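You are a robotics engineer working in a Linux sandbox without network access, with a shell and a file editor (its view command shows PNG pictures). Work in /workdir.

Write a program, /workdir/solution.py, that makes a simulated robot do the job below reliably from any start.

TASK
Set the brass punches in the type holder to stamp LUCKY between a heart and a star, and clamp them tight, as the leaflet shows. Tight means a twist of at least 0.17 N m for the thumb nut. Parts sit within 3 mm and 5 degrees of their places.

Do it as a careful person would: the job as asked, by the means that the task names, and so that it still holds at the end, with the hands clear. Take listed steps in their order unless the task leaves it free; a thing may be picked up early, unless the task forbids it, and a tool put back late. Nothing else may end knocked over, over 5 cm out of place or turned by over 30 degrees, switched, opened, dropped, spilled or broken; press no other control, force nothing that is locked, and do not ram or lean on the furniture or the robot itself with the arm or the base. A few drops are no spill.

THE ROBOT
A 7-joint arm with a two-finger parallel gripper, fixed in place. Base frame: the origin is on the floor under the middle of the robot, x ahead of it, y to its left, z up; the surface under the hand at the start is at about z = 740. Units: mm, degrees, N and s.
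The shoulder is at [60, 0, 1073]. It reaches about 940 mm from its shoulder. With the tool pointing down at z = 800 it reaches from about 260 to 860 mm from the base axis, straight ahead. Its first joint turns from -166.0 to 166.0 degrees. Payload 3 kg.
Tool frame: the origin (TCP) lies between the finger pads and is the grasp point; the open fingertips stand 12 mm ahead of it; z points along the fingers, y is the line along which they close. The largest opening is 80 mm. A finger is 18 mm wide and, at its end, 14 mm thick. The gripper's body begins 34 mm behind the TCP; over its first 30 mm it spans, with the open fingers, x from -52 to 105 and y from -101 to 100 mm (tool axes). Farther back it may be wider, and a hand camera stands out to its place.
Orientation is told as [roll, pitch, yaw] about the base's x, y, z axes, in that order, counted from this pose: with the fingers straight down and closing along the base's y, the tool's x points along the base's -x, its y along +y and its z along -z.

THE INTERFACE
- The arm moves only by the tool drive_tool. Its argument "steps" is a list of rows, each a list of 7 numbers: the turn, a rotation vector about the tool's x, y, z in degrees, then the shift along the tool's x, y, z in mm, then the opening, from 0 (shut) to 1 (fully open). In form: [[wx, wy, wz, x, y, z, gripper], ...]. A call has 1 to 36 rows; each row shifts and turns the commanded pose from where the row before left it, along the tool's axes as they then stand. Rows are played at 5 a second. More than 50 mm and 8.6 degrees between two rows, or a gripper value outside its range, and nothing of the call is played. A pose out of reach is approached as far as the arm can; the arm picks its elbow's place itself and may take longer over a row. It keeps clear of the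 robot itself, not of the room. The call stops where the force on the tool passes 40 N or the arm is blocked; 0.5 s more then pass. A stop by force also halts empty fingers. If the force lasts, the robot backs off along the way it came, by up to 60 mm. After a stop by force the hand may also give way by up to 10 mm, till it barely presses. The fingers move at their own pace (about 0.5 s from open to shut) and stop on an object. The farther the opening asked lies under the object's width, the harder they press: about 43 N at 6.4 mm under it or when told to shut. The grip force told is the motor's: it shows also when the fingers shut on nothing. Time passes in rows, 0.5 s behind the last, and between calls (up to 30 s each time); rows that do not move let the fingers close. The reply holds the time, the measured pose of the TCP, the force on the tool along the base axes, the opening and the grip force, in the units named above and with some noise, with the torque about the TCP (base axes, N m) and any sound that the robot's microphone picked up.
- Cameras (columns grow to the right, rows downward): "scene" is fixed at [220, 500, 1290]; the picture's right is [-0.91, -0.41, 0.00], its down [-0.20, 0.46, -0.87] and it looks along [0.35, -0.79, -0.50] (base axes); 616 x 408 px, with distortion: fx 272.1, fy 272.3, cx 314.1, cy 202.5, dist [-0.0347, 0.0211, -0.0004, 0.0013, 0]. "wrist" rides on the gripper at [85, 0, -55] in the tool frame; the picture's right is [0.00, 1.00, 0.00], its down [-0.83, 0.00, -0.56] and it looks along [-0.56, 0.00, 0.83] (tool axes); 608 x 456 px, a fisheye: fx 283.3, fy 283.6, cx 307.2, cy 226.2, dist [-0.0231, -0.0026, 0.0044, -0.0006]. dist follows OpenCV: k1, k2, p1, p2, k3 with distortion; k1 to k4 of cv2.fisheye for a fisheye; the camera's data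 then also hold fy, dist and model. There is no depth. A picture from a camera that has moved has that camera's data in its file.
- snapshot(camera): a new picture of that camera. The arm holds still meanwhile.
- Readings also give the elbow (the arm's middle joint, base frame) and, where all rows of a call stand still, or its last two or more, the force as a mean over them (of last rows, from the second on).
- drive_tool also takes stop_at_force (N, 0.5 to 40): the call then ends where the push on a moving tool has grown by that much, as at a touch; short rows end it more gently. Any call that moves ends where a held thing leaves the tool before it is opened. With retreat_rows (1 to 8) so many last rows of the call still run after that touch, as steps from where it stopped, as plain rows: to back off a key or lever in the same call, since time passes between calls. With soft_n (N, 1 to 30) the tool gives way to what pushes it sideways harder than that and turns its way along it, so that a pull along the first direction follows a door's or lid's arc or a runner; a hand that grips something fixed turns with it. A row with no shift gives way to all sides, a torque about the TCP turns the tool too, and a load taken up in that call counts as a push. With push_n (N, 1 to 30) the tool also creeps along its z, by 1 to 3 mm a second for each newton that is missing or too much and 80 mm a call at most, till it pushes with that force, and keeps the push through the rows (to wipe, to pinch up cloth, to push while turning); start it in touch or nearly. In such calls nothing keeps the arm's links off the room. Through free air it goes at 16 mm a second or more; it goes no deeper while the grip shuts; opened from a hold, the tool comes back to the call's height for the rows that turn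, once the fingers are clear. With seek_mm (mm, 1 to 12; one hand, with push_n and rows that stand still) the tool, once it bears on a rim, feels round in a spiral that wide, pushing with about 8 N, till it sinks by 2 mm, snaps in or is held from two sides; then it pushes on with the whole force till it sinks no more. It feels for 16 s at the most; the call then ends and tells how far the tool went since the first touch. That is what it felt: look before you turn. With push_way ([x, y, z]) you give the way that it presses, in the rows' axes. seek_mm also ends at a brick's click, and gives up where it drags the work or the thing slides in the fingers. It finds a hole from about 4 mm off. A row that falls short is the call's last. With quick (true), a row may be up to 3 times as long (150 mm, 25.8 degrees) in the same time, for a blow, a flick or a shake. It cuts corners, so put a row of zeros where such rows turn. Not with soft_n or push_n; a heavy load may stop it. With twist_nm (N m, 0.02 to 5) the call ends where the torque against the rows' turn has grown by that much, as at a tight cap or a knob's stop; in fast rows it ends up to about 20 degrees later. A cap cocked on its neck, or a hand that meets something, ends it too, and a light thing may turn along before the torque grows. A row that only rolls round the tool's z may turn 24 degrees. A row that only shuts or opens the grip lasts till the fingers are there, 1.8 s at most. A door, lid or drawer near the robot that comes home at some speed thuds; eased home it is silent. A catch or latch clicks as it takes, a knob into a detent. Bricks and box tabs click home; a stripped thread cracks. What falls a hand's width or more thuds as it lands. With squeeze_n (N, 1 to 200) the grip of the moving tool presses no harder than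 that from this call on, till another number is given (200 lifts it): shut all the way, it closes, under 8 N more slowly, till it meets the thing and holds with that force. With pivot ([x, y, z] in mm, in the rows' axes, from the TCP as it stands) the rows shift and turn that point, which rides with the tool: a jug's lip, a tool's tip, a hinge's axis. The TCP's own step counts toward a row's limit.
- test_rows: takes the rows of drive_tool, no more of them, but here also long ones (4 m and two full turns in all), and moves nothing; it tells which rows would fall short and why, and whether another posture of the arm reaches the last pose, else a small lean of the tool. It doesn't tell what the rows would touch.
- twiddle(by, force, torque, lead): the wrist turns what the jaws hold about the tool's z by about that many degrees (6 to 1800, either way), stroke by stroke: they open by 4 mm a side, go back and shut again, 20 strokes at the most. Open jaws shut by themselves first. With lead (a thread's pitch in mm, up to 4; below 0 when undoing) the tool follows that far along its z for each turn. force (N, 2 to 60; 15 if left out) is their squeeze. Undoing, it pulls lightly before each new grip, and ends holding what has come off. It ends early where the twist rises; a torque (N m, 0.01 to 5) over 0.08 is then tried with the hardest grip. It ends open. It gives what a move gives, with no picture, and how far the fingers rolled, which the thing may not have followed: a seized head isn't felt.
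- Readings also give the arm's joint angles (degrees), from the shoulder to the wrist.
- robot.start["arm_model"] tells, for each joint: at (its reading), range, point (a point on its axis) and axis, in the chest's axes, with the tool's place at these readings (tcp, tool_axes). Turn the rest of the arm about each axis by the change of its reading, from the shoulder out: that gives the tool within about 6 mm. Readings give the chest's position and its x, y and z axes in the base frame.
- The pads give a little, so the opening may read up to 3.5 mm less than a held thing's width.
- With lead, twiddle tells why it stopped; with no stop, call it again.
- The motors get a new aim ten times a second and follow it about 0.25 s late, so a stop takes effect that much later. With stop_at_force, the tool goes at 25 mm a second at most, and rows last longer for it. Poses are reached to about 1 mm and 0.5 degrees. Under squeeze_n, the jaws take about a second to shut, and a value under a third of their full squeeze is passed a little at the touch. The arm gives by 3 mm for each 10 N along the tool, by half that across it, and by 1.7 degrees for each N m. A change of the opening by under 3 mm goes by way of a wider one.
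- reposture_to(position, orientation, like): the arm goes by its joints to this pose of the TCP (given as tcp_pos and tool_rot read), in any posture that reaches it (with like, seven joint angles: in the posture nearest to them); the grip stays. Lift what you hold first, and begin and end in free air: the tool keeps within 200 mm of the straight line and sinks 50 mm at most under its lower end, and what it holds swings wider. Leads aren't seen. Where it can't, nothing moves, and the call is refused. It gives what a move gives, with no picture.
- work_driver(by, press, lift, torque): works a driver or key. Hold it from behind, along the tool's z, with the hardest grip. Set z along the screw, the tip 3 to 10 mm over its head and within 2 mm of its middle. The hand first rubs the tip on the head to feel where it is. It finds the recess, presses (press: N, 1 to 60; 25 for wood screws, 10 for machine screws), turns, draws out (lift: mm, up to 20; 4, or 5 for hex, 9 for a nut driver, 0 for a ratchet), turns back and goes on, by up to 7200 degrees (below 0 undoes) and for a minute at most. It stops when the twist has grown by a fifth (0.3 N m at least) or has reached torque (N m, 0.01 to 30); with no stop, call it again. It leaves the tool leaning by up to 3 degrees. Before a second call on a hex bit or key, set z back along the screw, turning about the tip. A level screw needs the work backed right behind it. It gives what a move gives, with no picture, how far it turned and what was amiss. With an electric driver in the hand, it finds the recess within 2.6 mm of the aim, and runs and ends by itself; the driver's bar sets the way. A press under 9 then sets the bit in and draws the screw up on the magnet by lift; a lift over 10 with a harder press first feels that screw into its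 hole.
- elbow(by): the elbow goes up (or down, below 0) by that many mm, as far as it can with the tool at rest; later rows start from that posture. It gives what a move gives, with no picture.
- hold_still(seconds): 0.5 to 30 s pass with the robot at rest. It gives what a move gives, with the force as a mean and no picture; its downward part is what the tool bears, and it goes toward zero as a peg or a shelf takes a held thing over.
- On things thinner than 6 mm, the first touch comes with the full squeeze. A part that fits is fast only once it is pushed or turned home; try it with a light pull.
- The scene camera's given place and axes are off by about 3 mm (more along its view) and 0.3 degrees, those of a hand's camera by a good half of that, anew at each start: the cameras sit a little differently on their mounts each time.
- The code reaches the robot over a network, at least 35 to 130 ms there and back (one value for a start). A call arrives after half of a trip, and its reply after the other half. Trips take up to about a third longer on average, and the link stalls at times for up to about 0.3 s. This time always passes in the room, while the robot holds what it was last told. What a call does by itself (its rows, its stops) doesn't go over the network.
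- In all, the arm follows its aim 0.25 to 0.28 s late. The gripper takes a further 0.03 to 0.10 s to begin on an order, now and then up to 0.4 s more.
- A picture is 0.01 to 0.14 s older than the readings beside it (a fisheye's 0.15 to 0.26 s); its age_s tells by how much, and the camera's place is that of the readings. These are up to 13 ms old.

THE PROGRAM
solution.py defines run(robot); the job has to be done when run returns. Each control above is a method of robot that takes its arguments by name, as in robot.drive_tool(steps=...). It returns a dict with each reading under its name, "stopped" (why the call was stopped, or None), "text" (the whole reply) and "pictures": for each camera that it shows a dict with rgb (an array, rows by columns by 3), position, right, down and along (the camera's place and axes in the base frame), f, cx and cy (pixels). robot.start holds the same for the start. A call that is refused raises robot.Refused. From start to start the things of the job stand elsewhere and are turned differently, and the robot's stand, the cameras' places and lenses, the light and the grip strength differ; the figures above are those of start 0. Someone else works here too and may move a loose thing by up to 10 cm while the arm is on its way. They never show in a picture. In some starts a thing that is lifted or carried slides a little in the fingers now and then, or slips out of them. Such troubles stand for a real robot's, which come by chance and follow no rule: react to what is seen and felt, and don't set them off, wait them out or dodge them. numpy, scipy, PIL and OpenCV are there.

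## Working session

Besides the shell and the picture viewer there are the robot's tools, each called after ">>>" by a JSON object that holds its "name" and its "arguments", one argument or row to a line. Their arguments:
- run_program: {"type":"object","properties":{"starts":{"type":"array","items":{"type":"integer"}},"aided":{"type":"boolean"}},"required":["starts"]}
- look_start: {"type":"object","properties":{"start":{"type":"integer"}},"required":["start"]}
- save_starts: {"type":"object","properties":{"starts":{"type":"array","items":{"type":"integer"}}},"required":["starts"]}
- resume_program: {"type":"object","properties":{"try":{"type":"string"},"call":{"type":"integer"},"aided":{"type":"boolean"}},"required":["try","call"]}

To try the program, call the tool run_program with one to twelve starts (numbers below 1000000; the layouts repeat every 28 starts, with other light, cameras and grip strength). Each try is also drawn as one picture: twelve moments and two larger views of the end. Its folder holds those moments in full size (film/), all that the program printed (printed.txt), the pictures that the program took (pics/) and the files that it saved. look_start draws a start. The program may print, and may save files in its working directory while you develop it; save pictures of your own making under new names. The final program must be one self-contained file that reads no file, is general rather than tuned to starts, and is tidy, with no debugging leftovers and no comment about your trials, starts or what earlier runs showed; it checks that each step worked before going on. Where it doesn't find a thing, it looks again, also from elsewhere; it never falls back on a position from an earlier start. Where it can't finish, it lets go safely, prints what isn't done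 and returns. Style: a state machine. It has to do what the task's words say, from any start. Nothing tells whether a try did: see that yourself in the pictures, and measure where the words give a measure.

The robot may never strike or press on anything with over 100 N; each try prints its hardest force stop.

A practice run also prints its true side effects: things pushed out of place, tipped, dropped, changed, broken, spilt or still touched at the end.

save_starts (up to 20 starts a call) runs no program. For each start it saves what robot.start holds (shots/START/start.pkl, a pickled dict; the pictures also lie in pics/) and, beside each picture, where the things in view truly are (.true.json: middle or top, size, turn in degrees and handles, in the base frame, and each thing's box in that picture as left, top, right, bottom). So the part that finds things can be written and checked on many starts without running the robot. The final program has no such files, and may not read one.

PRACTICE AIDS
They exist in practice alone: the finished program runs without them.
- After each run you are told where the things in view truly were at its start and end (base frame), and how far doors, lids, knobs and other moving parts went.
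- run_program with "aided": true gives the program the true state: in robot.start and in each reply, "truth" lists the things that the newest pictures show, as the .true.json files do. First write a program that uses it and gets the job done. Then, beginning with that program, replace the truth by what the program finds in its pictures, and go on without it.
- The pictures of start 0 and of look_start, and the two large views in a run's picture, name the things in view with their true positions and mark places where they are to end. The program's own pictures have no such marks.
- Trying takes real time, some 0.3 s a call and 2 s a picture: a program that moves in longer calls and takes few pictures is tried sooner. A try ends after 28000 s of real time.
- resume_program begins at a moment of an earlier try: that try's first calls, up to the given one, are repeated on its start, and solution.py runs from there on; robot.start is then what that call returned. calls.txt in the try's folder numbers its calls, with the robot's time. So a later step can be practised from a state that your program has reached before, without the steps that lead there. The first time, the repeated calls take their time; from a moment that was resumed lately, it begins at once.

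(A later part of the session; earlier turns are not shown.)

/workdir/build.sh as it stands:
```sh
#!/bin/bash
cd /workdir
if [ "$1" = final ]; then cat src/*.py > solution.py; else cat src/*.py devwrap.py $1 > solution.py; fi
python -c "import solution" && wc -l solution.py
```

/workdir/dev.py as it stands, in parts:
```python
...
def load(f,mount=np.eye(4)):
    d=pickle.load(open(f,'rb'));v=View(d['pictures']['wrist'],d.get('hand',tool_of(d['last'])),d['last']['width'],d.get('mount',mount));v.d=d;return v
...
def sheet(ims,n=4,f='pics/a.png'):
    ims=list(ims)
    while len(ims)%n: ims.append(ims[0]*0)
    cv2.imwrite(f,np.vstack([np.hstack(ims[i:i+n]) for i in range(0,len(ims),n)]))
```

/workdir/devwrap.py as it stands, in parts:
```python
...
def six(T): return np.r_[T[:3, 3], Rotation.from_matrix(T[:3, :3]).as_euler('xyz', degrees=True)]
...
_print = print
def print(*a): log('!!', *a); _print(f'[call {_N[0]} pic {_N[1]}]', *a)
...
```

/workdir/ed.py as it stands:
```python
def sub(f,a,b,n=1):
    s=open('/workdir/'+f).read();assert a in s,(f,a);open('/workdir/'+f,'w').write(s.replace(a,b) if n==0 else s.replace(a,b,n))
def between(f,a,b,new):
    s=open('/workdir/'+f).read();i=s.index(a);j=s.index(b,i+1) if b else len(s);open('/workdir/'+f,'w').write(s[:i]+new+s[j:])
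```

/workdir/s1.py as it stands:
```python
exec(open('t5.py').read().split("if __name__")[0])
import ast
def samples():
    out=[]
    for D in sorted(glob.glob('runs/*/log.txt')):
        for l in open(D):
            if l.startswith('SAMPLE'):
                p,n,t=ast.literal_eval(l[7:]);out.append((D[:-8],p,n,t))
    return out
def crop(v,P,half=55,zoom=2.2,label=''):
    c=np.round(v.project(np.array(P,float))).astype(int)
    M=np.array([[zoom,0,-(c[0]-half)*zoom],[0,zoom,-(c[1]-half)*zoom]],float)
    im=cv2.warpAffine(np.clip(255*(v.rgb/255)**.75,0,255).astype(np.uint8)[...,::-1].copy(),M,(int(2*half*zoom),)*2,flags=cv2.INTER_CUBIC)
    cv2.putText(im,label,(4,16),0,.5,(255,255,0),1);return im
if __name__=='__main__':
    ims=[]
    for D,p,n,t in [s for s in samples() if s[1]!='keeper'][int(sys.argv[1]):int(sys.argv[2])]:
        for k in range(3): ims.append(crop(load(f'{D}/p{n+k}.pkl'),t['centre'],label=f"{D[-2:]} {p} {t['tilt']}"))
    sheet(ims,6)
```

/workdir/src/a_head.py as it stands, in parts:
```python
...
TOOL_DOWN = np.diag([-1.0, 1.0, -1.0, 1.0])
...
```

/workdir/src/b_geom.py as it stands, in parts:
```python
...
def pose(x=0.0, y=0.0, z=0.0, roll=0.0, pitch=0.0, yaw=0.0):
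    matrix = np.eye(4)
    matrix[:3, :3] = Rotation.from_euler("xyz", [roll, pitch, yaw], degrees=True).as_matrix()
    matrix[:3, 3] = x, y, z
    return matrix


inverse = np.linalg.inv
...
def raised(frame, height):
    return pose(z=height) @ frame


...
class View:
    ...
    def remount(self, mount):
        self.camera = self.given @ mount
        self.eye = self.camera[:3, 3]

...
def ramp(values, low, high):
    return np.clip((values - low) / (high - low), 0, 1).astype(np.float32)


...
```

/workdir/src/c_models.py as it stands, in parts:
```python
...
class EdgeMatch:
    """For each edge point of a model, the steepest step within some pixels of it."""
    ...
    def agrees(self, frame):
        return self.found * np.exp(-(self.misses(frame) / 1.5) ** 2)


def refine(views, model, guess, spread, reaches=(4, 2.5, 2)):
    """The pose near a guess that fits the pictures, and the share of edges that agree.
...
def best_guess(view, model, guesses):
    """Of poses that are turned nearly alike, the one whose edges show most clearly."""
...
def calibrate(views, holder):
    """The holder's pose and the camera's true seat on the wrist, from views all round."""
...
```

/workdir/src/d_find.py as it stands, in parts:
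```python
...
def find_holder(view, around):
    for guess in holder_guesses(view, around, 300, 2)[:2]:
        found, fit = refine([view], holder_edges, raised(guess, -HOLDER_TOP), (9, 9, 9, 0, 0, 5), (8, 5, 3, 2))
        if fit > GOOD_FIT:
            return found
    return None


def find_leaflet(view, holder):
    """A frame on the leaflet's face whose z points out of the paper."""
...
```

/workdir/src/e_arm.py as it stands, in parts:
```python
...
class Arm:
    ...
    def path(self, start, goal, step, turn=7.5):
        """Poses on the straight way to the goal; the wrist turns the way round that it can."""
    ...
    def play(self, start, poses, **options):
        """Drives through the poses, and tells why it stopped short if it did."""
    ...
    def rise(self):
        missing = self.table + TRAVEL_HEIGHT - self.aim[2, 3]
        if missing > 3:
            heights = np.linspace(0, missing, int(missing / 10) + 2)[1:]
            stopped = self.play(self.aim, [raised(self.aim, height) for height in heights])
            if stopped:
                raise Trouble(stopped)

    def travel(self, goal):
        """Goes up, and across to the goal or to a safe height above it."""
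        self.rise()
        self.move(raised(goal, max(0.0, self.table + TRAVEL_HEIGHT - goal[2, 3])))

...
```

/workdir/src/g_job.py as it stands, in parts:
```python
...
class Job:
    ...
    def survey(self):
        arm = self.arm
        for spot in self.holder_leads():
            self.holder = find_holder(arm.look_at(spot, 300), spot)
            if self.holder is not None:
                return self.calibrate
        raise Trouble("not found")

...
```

View /workdir/pics/a.png

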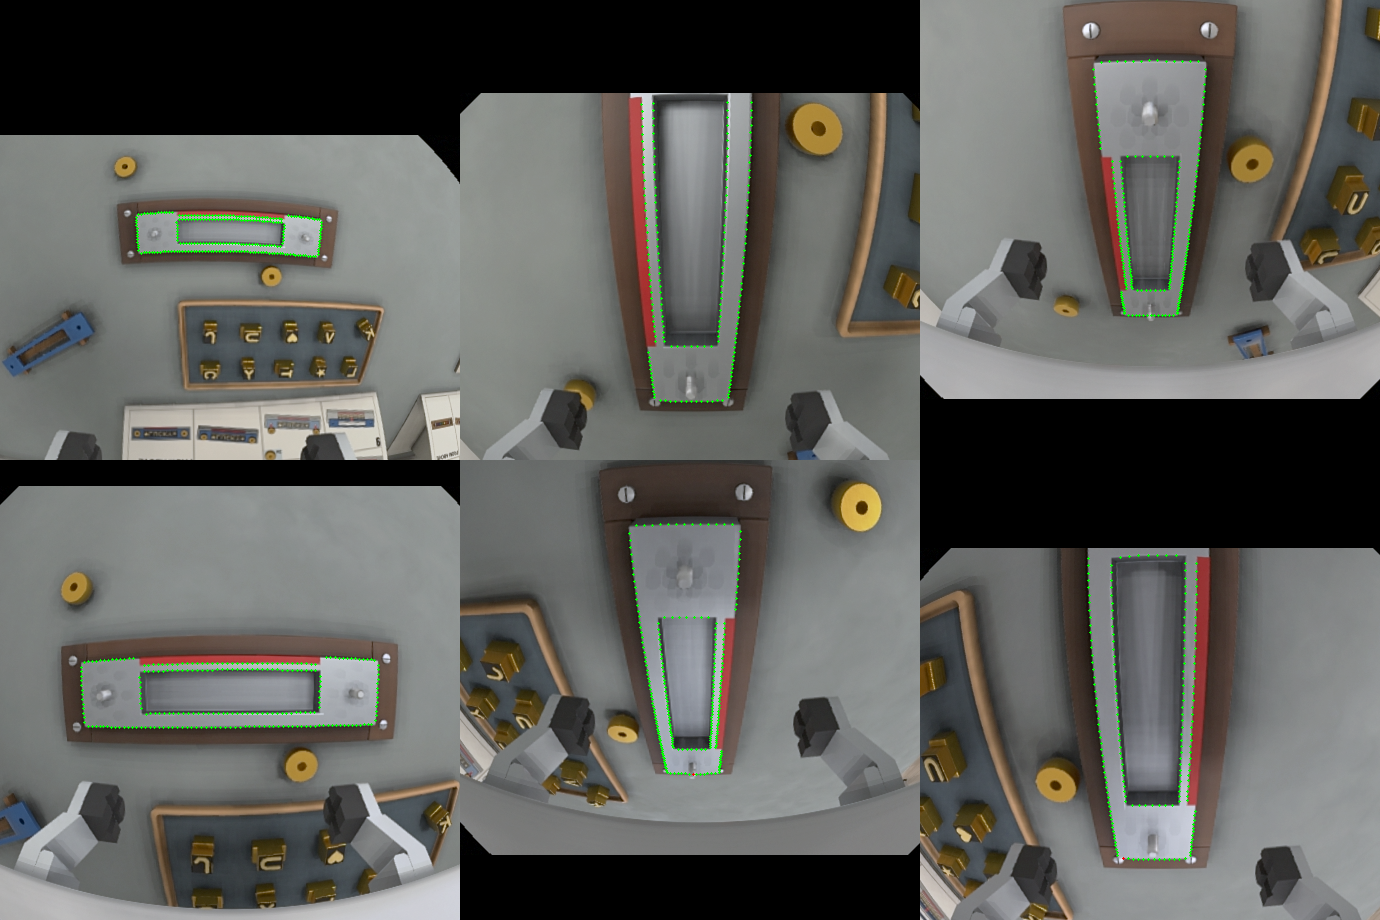

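```bash
cd /workdir && cat > s2.py <<'EOF'
exec(open('s1.py').read().split("if __name__=='__main__':\n    ims")[0])
D='runs/015_start3'
H=load(f'{D}/p40.pkl').d['holder']
for n0 in (3,11,19,27):
    v=load(f'{D}/p{n0-1}.pkl');r=find_holder(v,H);print('rough',six(inverse(H)@r))
    views=[load(f'{D}/p{n0+k}.pkl') for k in range(6)]
    for k in (1,2):
        r,f=refine(views[:k], holder_edges, r, (9, 9, 9, 0, 0, 5), (9, 6, 3, 2));print(k,six(inverse(H)@r),f)
    h,m,fit=calibrate(views,r)
    print(n0,fit,six(m),six(inverse(H)@h),find_leaflet(views[0],h) is not None, [six(inverse(H)@v.hand)[:3] for v in views[:3]])
EOF
python s2.py
```

```text
rough [-2.01 -2.96  0.24  0.    0.   -0.26]
1 [ 2.6  -2.14  0.84  0.    0.   -0.19] 0.9934834818130344
2 [ 2.6  -2.34  1.28  0.    0.   -0.24] 0.9161431474260863
3 0.1438951129837223 [ 0.19 -0.08  3.3   0.16  0.44 -0.  ] [ 0.21 -1.29 -2.45  0.    0.   -0.08] True [array([ 29.04,  41.39, 268.62]), array([50.39, -1.75, 74.12]), array([-39.41,  -1.45,  73.92])]
rough [ 3.    2.97 -0.04  0.    0.   -0.25]
1 [ 2.82 -2.23  0.55  0.    0.   -0.16] 0.9877423350579925
2 [ 2.85 -2.18  1.    0.    0.   -0.24] 0.9115094081002006
11 0.17186415008368056 [-0.19 -0.46  3.14  0.01  0.61 -0.08] [ 0.09 -1.19 -2.26  0.    0.    0.1 ] True [array([ 33.92,  47.4 , 269.42]), array([50.53, -2.88, 73.82]), array([-38.92,  -2.37,  74.52])]
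rough [ 2.99  2.76  0.11  0.    0.   -0.23]
1 [ 2.79 -1.95  0.31  0.    0.   -0.19] 0.9912480721766861
2 [ 2.84 -2.33  1.25  0.    0.   -0.25] 0.8993993459077533
19 0.1429639993440861 [ 0.23 -0.09  2.81  0.1   0.46  0.01] [ 0.28 -1.21 -1.97  0.    0.   -0.06] True [array([ 33.78,  47.54, 269.42]), array([49.97, -2.6 , 73.72]), array([-39.2 ,  -1.24,  74.42])]
rough [ 3.1   2.75 -0.21  0.    0.   -0.28]
1 [ 2.9  -1.9   0.38  0.    0.   -0.15] 0.9910151414718993
2 [ 2.97 -2.17  1.29  0.    0.   -0.25] 0.9084664837416103
27 0.9568499023035776 [ 1.69  0.41  1.47 -0.18  0.3  -0.12] [-0. -0. -0.  0.  0. -0.] True [array([ 34.63,  47.26, 269.62]), array([50.39, -2.03, 73.02]), array([-39.34,  -1.52,  74.42])]
```

```bash
cd /workdir && python - <<'EOF'
from ed import *
between('src/c_models.py','def calibrate(','def reading_bias','''def calibrate(views, holder):
    """The holder's pose and the camera's true seat on the wrist, from views all round."""
    def apply(values):
        for view in views:
            view.remount(pose(*values[4:]))
        return holder @ pose(*values[:3], yaw=values[3])

    def misses(values, matches):
        frame = apply(values)
        return np.concatenate([m.misses(frame) for m in matches] + [values[4:] * [0.3, 0.3, 0.3, 3, 3, 3]])

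    shifted = [holder @ pose(x, y) for x, y in product(range(-12, 13), repeat=2)]
    frames = [best_guess(view, holder_edges, shifted) for view in views]
    values = np.zeros(10)
    for reach in (5, 4, 2, 1.5):
        matches = [EdgeMatch(view, holder_edges, frame, reach) for view, frame in zip(views, frames)]
        values = least_squares(misses, values, args=(matches,), loss="soft_l1", f_scale=0.3).x
        frames = [apply(values)] * len(views)
    return frames[0], pose(*values[4:]), min(m.agrees(frames[0]).mean() for m in matches)


''')
EOF
python s2.py | grep -v '^[12r] ' | cut -c1-130
cat > h3.py <<'EOF'
def HOOK(j):
    a=j.arm
    j.survey();j.calibrate()
    a.opening=25
    for yaw,pitch,roll in [(90,0,0),(90,30,0),(90,40,0),(90,50,0),(90,60,0),(90,70,0),(90,-20,0),(90,-27,0),(90,-35,0),(90,-45,0),(90,0,20),(90,0,30),(180,45,0),(180,55,0),(180,65,0),(0,55,0)]:
        try:
            g=pose(410,20,a.table+80,roll,pitch,yaw)
            a.travel(g)
            st=inverse(a.hand@TOOL_DOWN)@raised(a.hand,-65)@TOOL_DOWN
            r=j.robot.r.test_rows(steps=[[0,0,0,*st[:3,3],.3]]);r.pop('truth',0)
            s=a.play(a.hand,a.path(a.hand,raised(g,-75),2.5),stop_at_force=3)
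            _print(yaw,pitch,roll,'tcp z',round(a.hand[2,3]-a.table,1),'tip model',round(12*np.cos(np.radians(pitch))+9*abs(np.sin(np.radians(pitch))),1),six(a.hand)[3:],a.reading['force'],a.reading['wrist_torque'],a.reading['joint angles'],(s or '')[:60],r['text'][:200])
            a.rise()
        except Exception as e: _print(yaw,pitch,repr(e))
    r=j.robot.r.test_rows(steps=[[0,0,0,0,0,-1500,.3]]);r.pop('truth',0);_print(r)
    _print(j.robot.start['arm_model'])
    j.run=lambda:None
EOF
./build.sh h3.py
```

```text
rough [-2.01 -2.96  0.24  0.    0.   -0.26]
3 0.9541616424702664 [ 1.95  0.41  1.45 -0.19  0.21 -0.17] [ 0.07 -0.08 -0.03  0.    0.   -0.02] True [array([ 29.04,  41.39, 268.
rough [ 3.    2.97 -0.04  0.    0.   -0.25]
11 0.9690581742490474 [ 1.7   0.13  1.4  -0.29  0.32 -0.18] [-0.05  0.01  0.14  0.    0.    0.07] True [array([ 33.92,  47.4 , 269
rough [ 2.99  2.76  0.11  0.    0.   -0.23]
19 0.9634059510837625 [ 1.95  0.43  1.17 -0.2   0.21 -0.11] [ 0.17 -0.07  0.3   0.    0.   -0.04] True [array([ 33.78,  47.54, 269
rough [ 3.1   2.75 -0.21  0.    0.   -0.28]
27 0.9568492148261597 [ 1.69  0.41  1.47 -0.18  0.3  -0.12] [ 0.  0.  0.  0.  0. -0.] True [array([ 34.63,  47.26, 269.62]), array
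1326 solution.py
```

>>> {"name": "run_program", "arguments": {
  "starts": [0],
  "aided": true
}}

```text
start 0: the program ran to its end; ended at 179 s after 86 calls; force stops 0; side effects: none; picture: runs/016_start0/film.png
truly, at the start (base frame, mm): star punch middle [751.0, 158.0, 756.0], turned -75.0 degrees; letter y punch middle [760.0, 66.0, 756.0], turned 92.0 degrees; letter k punch middle [707.0, 220.0, 756.0], turned -91.0 degrees; letter c punch middle [759.0, 15.0, 756.0], turned 179.0 degrees; letter u punch middle [704.0, 67.0, 756.0], turned -1.0 degrees; letter l punch middle [763.0, 219.0, 756.0], turned 89.0 degrees; heart punch middle [705.0, 118.0, 756.0], turned -87.0 degrees; keeper plate middle [726.0, -162.0, 754.0], turned -84.0 degrees; thumb nut middle [514.0, 222.0, 747.0], turned -24.0 degrees; thumb nut middle [525.0, -220.0, 747.0], turned 124.0 degrees; type holder middle [570.0, 40.0, 756.0], turned -90.0 degrees; keeper rest middle [726.0, -162.0, 746.0], turned -84.0 degrees
truly, at the end (base frame, mm): star punch middle [751.0, 158.0, 756.0], turned -75.0 degrees; letter y punch middle [760.0, 66.0, 756.0], turned 92.0 degrees; letter k punch middle [707.0, 220.0, 756.0], turned -91.0 degrees; letter c punch middle [759.0, 15.0, 756.0], turned 179.0 degrees; letter u punch middle [704.0, 67.0, 756.0], turned -1.0 degrees; letter l punch middle [763.0, 219.0, 756.0], turned 89.0 degrees; heart punch middle [705.0, 118.0, 756.0], turned -87.0 degrees; keeper plate middle [726.0, -162.0, 754.0], turned -84.0 degrees; thumb nut middle [514.0, 222.0, 747.0], turned -24.0 degrees; type holder middle [570.0, 40.0, 756.0], turned -90.0 degrees; letter j punch middle [703.0, 16.0, 756.0], turned -96.0 degrees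; letter v punch middle [706.0, 169.0, 756.0], turned 89.0 degrees; type tray middle [733.0, 118.0, 745.0], turned -91.0 degrees; letter t punch middle [761.0, 117.0, 756.0], turned -1.0 degrees
pped in row 22: the force on the tool changed by as much  every row is in reach
90 0 20 tcp z 20.6 tip model 12.0 [19.7 -0.1 89.9] [0.1, 0.3, 1.0] [-0.04, -0.05, -0.03] [-12.6, 19.5, 13.3, 149.6, -7.8, 31.3, -81.8] stopped in row 26: the force on the tool changed by as much  every row is in reach
90 0 30 tcp z 24.0 tip model 12.0 [30.1  0.1 89.9] [-0.4, -0.4, 1.6] [-0.03, 0.01, 0.0] [-12.7, 22.9, 13.8, 142.2, -6.4, 46.0, -82.7] stopped in row 25: the force on the tool changed by as much  every row is in reach
180 45 0 tcp z 63.9 tip model 14.8 [   0.1   44.6 -179.6] [0.0, 0.1, -0.2] [0.02, -0.01, 0.0] [-98.4, 54.4, 66.8, 166.0, -163.9, 46.4, -72.7]  would fall short: row 1 (row 1: joint 5 at its end (1 is at the shoulder); short by 55.0 mm and 0.0 degrees; no clear posture reaches the last pose from here; it does with the tool turned by [11.0, 0.
180 55 0 tcp z 63.9 tip model 14.3 [   2.2   47.1 -179.7] [-0.1, 0.2, 0.0] [-0.01, 0.01, 0.01] [-83.9, 38.1, 68.6, 165.1, -163.6, 47.8, -50.3]  would fall short: row 1 (row 1: joint 5 at its end (1 is at the shoulder); short by 63.0 mm and 0.0 degrees; no clear posture reaches the last pose from here; it does with the tool turned by [10.0, 0.
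180 65 Trouble('the hand fell short')
0 55 0 tcp z 17.0 tip model 14.3 [ 0.2 55.1  0.4] [-0.8, -0.1, 0.7] [0.0, -0.09, -0.02] [-47.1, 53.5, 47.1, 120.3, -30.5, 84.7, 28.0] stopped in row 28: the force on the tool changed by as much  every row is in reach
{'stopped': None, 'text': 'would fall short: row 1 (row 1: the arm is stretched; short by 1207.0 mm and 0.0 degrees; no clear posture reaches the last pose from here)', 'would fall short': 'row 1 (row 1: the arm is stretched; short by 1207.0 mm and 0.0 degrees; no clear posture reaches the last pose from here)', 'pictures': {}}
{'at': [-7.3, -22.14, -18.43, 138.14, -7.66, 63.18, -20.99], 'range': [[-164.0, 164.0], [-99.0, 99.0], [-164.0, 164.0], [6.0, 174.0], [-164.0, 164.0], [-33.0, 179.0], [-209.0, 119.0]], 'point': [[60.0, 0.0, 0.0], [60.0, 0.0, 0.0], [-58.1, 15.1, 292.7], [10.5, -20.0, 322.2], [360.9, -166.1, 221.9], [360.9, -166.1, 221.9], [443.1, -197.6, 114.8]], 'axis': [[0.0, 0.0, 1.0], [0.1271, 0.9919, 0.0], [-0.3738, 0.0479, 0.9263], [0.4111, 0.9038, 0.1192], [0.8332, -0.3195, -0.4513], [0.3581, 0.9337, 0.0002], [0.0, 0.0002, -1.0]], 'slides': [False, False, False, False, False, False, False], 'tcp': [443.1, -197.6, 14.8], 'tool_axes': [[-1.0, -0.0001, 0.0], [-0.0001, 1.0, 0.0002], [0.0, 0.0002, -1.0]]}
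clock 178.9
```

```bash
cd /workdir && head -12 runs/016_start0/printed.txt | cut -c1-160
```

```text
90 0 0 tcp z 12.4 tip model 12.0 [ 0.1  0.1 89.9] [-2.3, -1.2, 8.9] [0.06, -0.16, 0.04] [-3.7, 19.8, 0.7, 159.6, -24.1, 0.7, -68.8] stopped in row 29: the force
90 30 0 tcp z 15.2 tip model 14.9 [ 0.  29.8 90.1] [-1.4, 0.1, 1.5] [-0.03, 0.01, 0.02] [2.6, 20.0, 5.9, 150.6, -68.2, 34.3, -16.3] stopped in row 28: the force
90 40 0 tcp z 14.9 tip model 15.0 [-0.  40.1 89.9] [-0.9, 0.5, 2.1] [0.01, 0.07, -0.06] [6.5, 22.7, 7.9, 147.7, -67.5, 46.0, -12.1] stopped in row 29: the force
90 50 0 tcp z 14.8 tip model 14.6 [-0.1 49.9 89.8] [-0.1, 0.1, 1.1] [0.02, 0.01, 0.0] [10.5, 26.6, 8.9, 144.4, -66.4, 56.9, -9.0] stopped in row 28: the force o
90 60 0 tcp z 22.3 tip model 13.8 [ 0.4 59.8 90.5] [0.2, 0.6, -0.2] [0.04, 0.03, 0.0] [14.5, 30.0, 9.5, 140.9, -64.4, 68.0, -7.7] stopped in row 26: the force o
90 70 0 tcp z 33.9 tip model 12.6 [ 0.2 70.3 90.4] [0.4, -0.1, 0.4] [0.0, 0.0, -0.03] [18.8, 33.9, 9.4, 137.1, -62.4, 79.2, -6.3] stopped in row 21: the force o
90 -20 0 tcp z 14.7 tip model 14.4 [ -0.1 -19.7  90. ] [-0.6, 0.1, -0.4] [0.01, 0.0, 0.0] [-26.8, 21.2, 28.9, 155.0, 58.3, 11.3, -147.4] stopped in row 29: the 
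90 -27 0 tcp z 15.2 tip model 14.8 [  0.1 -27.1  90. ] [0.2, 0.1, -0.7] [0.0, 0.01, 0.0] [-28.6, 21.3, 26.9, 153.4, 63.4, 19.8, -155.5] stopped in row 29: the f
90 -35 0 tcp z 15.2 tip model 15.0 [  0.  -35.2  90.2] [-0.4, -1.1, -0.7] [-0.02, -0.01, -0.02] [-31.0, 22.4, 24.3, 151.5, 64.4, 28.8, -160.8] stopped in row 27
90 -45 0 tcp z 32.3 tip model 14.8 [ -0.2 -44.6  90.1] [-0.5, 0.2, -0.4] [0.03, 0.02, 0.0] [-34.2, 21.2, 21.7, 150.5, 62.8, 40.8, -162.8] stopped in row 22: the
90 0 20 tcp z 20.6 tip model 12.0 [19.7 -0.1 89.9] [0.1, 0.3, 1.0] [-0.04, -0.05, -0.03] [-12.6, 19.5, 13.3, 149.6, -7.8, 31.3, -81.8] stopped in row 26: the fo
90 0 30 tcp z 24.0 tip model 12.0 [30.1  0.1 89.9] [-0.4, -0.4, 1.6] [-0.03, 0.01, 0.0] [-12.7, 22.9, 13.8, 142.2, -6.4, 46.0, -82.7] stopped in row 25: the for
```

View /workdir/runs/016_start0/film.png

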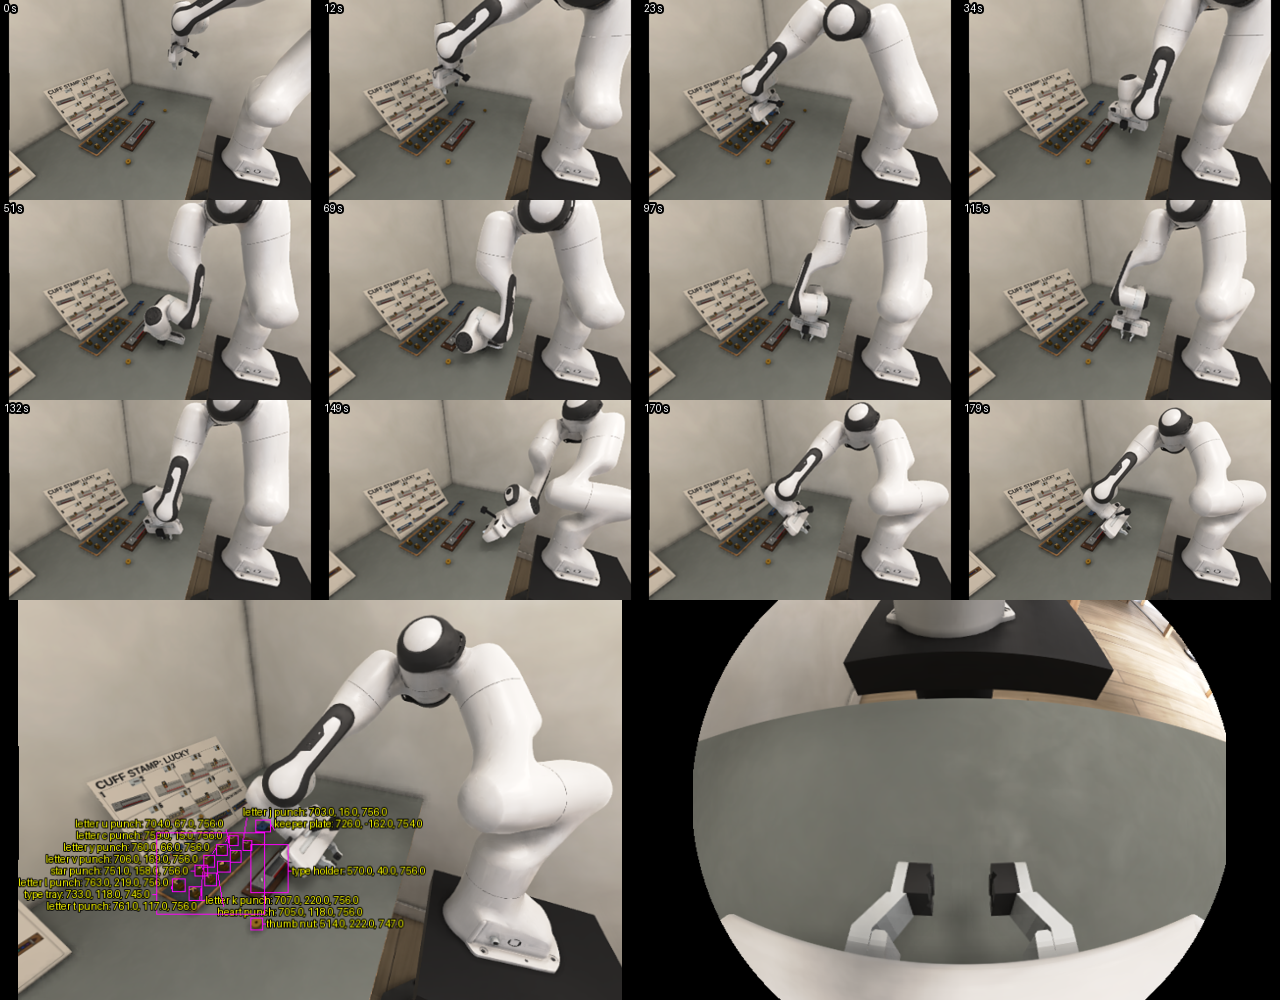

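```bash
cd /workdir && python t5.py 015_start1 015_start2 015_start3 015_start4 013_start5 013_start6 013_start10 013_start11 013_start12 013_start13 013_start9 011_start1 011_start2 011_start4 011_start7 011_start8 014_start11 014_start17 2>&1 | grep -v mean | cut -c1-190; grep -h -B1 'are empty' runs/*/log.txt | grep '#' | cut -c1-100
```

```text
015_start1/p33.pkl C true [  1.41   0.29 -13.1 ] 0 tight [-0.39 -0.35 -0.07] 0.71 free [-1.54 -0.32  0.07] [-0.22 -3.02  0.08] 0.85
015_start1/p52.pkl heart true [  2.48  -0.61 -13.33] 0 tight [-0.09  0.33  0.24] 0.69 free [0.29 0.31 0.04] [-0.13  0.74 -0.17] 0.71
015_start3/p39.pkl star true [  1.     0.49 -17.85] 3 tight [-2.63 -0.71  1.25] 0.63 free [-0.95 -0.67  0.61] [ 0.19 -2.97 -0.08] 0.87
015_start3/p55.pkl K true [  1.17  -0.68 -15.7 ] 0 tight [-2.06  0.41  2.38] 0.58 free [1.23 0.55 0.1 ] [ 0.22  0.56 -0.16] 0.87
015_start3/p60.pkl C true [  1.91  -0.38 -13.61] 0 tight [-0.4   0.44  0.68] 0.72 free [-2.45  0.39  0.61] [ 0.05 -6.44  0.09] 0.78
015_start3/p61.pkl C true [  0.88   0.38 -16.3 ] 0 tight [ 2.43 -0.49  3.37] 0.18 free [-9.23  0.91 11.64] [-4.32 -0.38 -0.08] 0.39
015_start3/p82.pkl heart true [  2.17  -0.29 -13.59] 0 tight [0.75 0.33 0.56] 0.7 free [0.78 0.3  0.66] [0.31 0.84 0.04] 0.73
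015_start4/p22.pkl Y true [ -0.37   0.14 -15.1 ] 0 tight [-2.52 -0.51  1.63] 0.67 free [ 0.5  -0.05 -1.03] [ 0.05  0.81 -0.  ] 0.98
015_start4/p57.pkl heart true [  1.02  -0.62 -12.8 ] 0 tight [0.56 0.46 0.24] 0.69 free [ 1.35  0.37 -0.42] [-0.28 -0.18 -0.06] 0.7
013_start6/p23.pkl Y true [ -2.1    0.23 -21.79] 3 tight [0.36 0.31 0.2 ] 0.71 free [ 0.44  0.31 -0.09] [-2.59  0.72  1.93] 0.96
013_start6/p24.pkl Y true [ -0.78   1.08 -22.15] 6 tight [-0.97 -1.01  0.49] 0.54 free [-0.21 -0.52 -0.31] [-5.85 -1.36  3.84] 0.93
013_start6/p25.pkl Y true [ -1.97  -1.3  -22.3 ] 22 tight [0.67 0.38 0.72] 0.4 free [ 0.49  0.89 -0.05] [-8.7   3.1   2.34] 0.95
013_start6/p82.pkl Y true [-251.94  200.94  -65.14] 90 tight [ 249.08 -201.04   51.87] 0.5 free [ 249.49 -201.05   50.2 ] [ 0.11  5.05 -0.07] 0.68
013_start6/p83.pkl Y true [  38.05 -107.71  -66.98] 90 tight [-40.34 107.85  53.71] 0.3 free [-39.08 107.84  48.87] [ 0.1  14.74 -0.06] 0.58
013_start11/p27.pkl K true [  1.13  -0.29 -14.6 ] 1 tight [0.82 0.17 0.6 ] 0.72 free [-1.34  0.46  1.47] [ 0.02 -3.02  0.23] 0.85
013_start9/p13.pkl star true [  0.86   0.19 -16.44] 4 tight [ 2.15 -0.03 -0.15] 0.54 free [1.06 0.35 0.97] [3.58 0.49 0.27] 0.91
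013_start9/p14.pkl star true [  0.78   0.1  -16.15] 4 tight [ 2.28  0.95 -0.31] 0.63 free [0.93 0.19 0.83] [4.02 0.43 0.12] 0.94
013_start9/p44.pkl L true [ -4.57  -0.44 -16.8 ] 3 tight [ 1.85  0.98 -0.9 ] 0.7 free [ 1.02  0.71 -0.1 ] [-3.39 -0.04 -1.88] 0.93
013_start9/p45.pkl L true [ -4.23   1.43 -16.89] 3 tight [ 0.4  -0.66 -0.57] 0.71 free [ 0.17 -0.67 -0.32] [-3.46 -0.01 -1.57] 0.98
011_start1/p14.pkl star true [  0.59  -0.08 -17.6 ] 0 tight [-4.62 -0.4   4.12] 0.35 free [-1.64  0.07  0.6 ] [-0.63 -1.37  0.07] 0.84
011_start1/p15.pkl star true [ -0.9   -0.24 -17.8 ] 0 tight [-3.38 -0.01  4.32] 0.37 free [-0.35  0.02  0.76] [-0.66 -1.35  0.04] 0.93
011_start1/p16.pkl star true [ -0.25   0.83 -18.4 ] 0 tight [-3.92 -1.03  4.92] 0.38 free [-0.43 -1.02  0.93] [-0.13 -1.02  0.33] 0.96
011_start1/p37.pkl K true [  3.02   0.22 -13.8 ] 0 tight [-1.02 -0.2   0.72] 0.7 free [-4.86  0.46  3.07] [-3.09 -1.68  3.73] 0.86
011_start4/p27.pkl K true [  1.82  -0.53 -14.09] 0 tight [ 0.8  -0.07 -0.09] 0.69 free [-2.95  0.06  1.97] [-0.02 -2.69  0.06] 0.81
011_start7/p32.pkl C true [  2.43  -0.9  -14.5 ] 0 tight [-0.51  0.87  1.05] 0.71 free [-1.62  1.01  1.  ] [-0.84 -3.32 -0.16] 0.78
011_start8/p52.pkl heart true [  2.4   -0.13 -12.5 ] 0 tight [ 0.31 -0.48 -0.41] 0.65 free [-0.39 -0.44  0.24] [ 0.06  0.64 -0.11] 0.68
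011_start8/p65.pkl left nut true [ -1.31   0.95 -11.71] 1 tight [ 1.98 -0.65 -0.8 ] 0.89 free [ 1.59 -0.61 -0.53] [ 0.36 -1.2   0.02] 0.92
011_start8/p73.pkl right nut true [ -2.27  -0.03 -12.19] 0 tight [ 1.87  0.21 -0.01] 0.9 free [1.5  0.24 0.27] [ 0.03 -0.87 -0.03] 0.91
  #180 265.2 drive 28  -> [-151.4 91.8 73.8 4.7 1.3 65.7] F [ 1.6  0.2 -0.5] T [0.0, 0.03, -0.02] w 
  #101 150.7 drive 8  -> [-13.8 -0.9 74.5 0.3 0.1 0.1] F [ 0.4 -0.4 -0.3] T [-0.02, 0.0, 0.01] w 0.3
  #68 104.2 drive 27  -> [-54.0 75.2 75.6 -0.4 0.1 88.2] F [-0.6  0.3  0.2] T [-0.05, 0.0, -0.03] w 
  #128 196.9 drive 25  -> [-22.9 -25.2 73.2 -0.3 0.3 47.1] F [ 0.5  0.1 -1.1] T [0.01, -0.01, -0.03]
  #284 404.4 drive 5  -> [-78.6 123.5 71.9 -0.1 -0.1 -175.0] F [ 0.4  0.3 -0.1] T [-0.02, 0.0, -0.01
  #262 372.5 drive 9  -> [44.9 35.9 71.2 0.1 -0.2 0.7] F [ 0.1 -0.7  0.7] T [-0.02, 0.02, 0.0] w 0.0
```

```bash
cd /workdir && cat > s3.py <<'EOF'
exec(open('s1.py').read().split("if __name__=='__main__':\n    ims")[0])
ims=[]
for D,p,n,t in [s for s in samples() if s[1]!='keeper'][3::2]:
    for k in range(3):
        v=load(f'{D}/p{n+k}.pkl');ims.append(crop(v,t['centre'],55,1.1,label=f"{D[-2:]} {p} {t['tilt']}"))
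        r,g,b=np.moveaxis(v.rgb/(v.rgb.sum(-1,keepdims=True)+30),-1,0)
        v.rgb=255*np.dstack([ramp(g-b-np.maximum(r-g-.08,0),.08,.14),ramp(g-b-np.maximum(r-g-.08,0),.08,.14),ramp(g-b-(r-g),.02,.08)])
        ims.append(crop(v,t['centre'],55,1.1))
sheet(ims,12)
EOF
python s3.py
```

```text
(no output)
```

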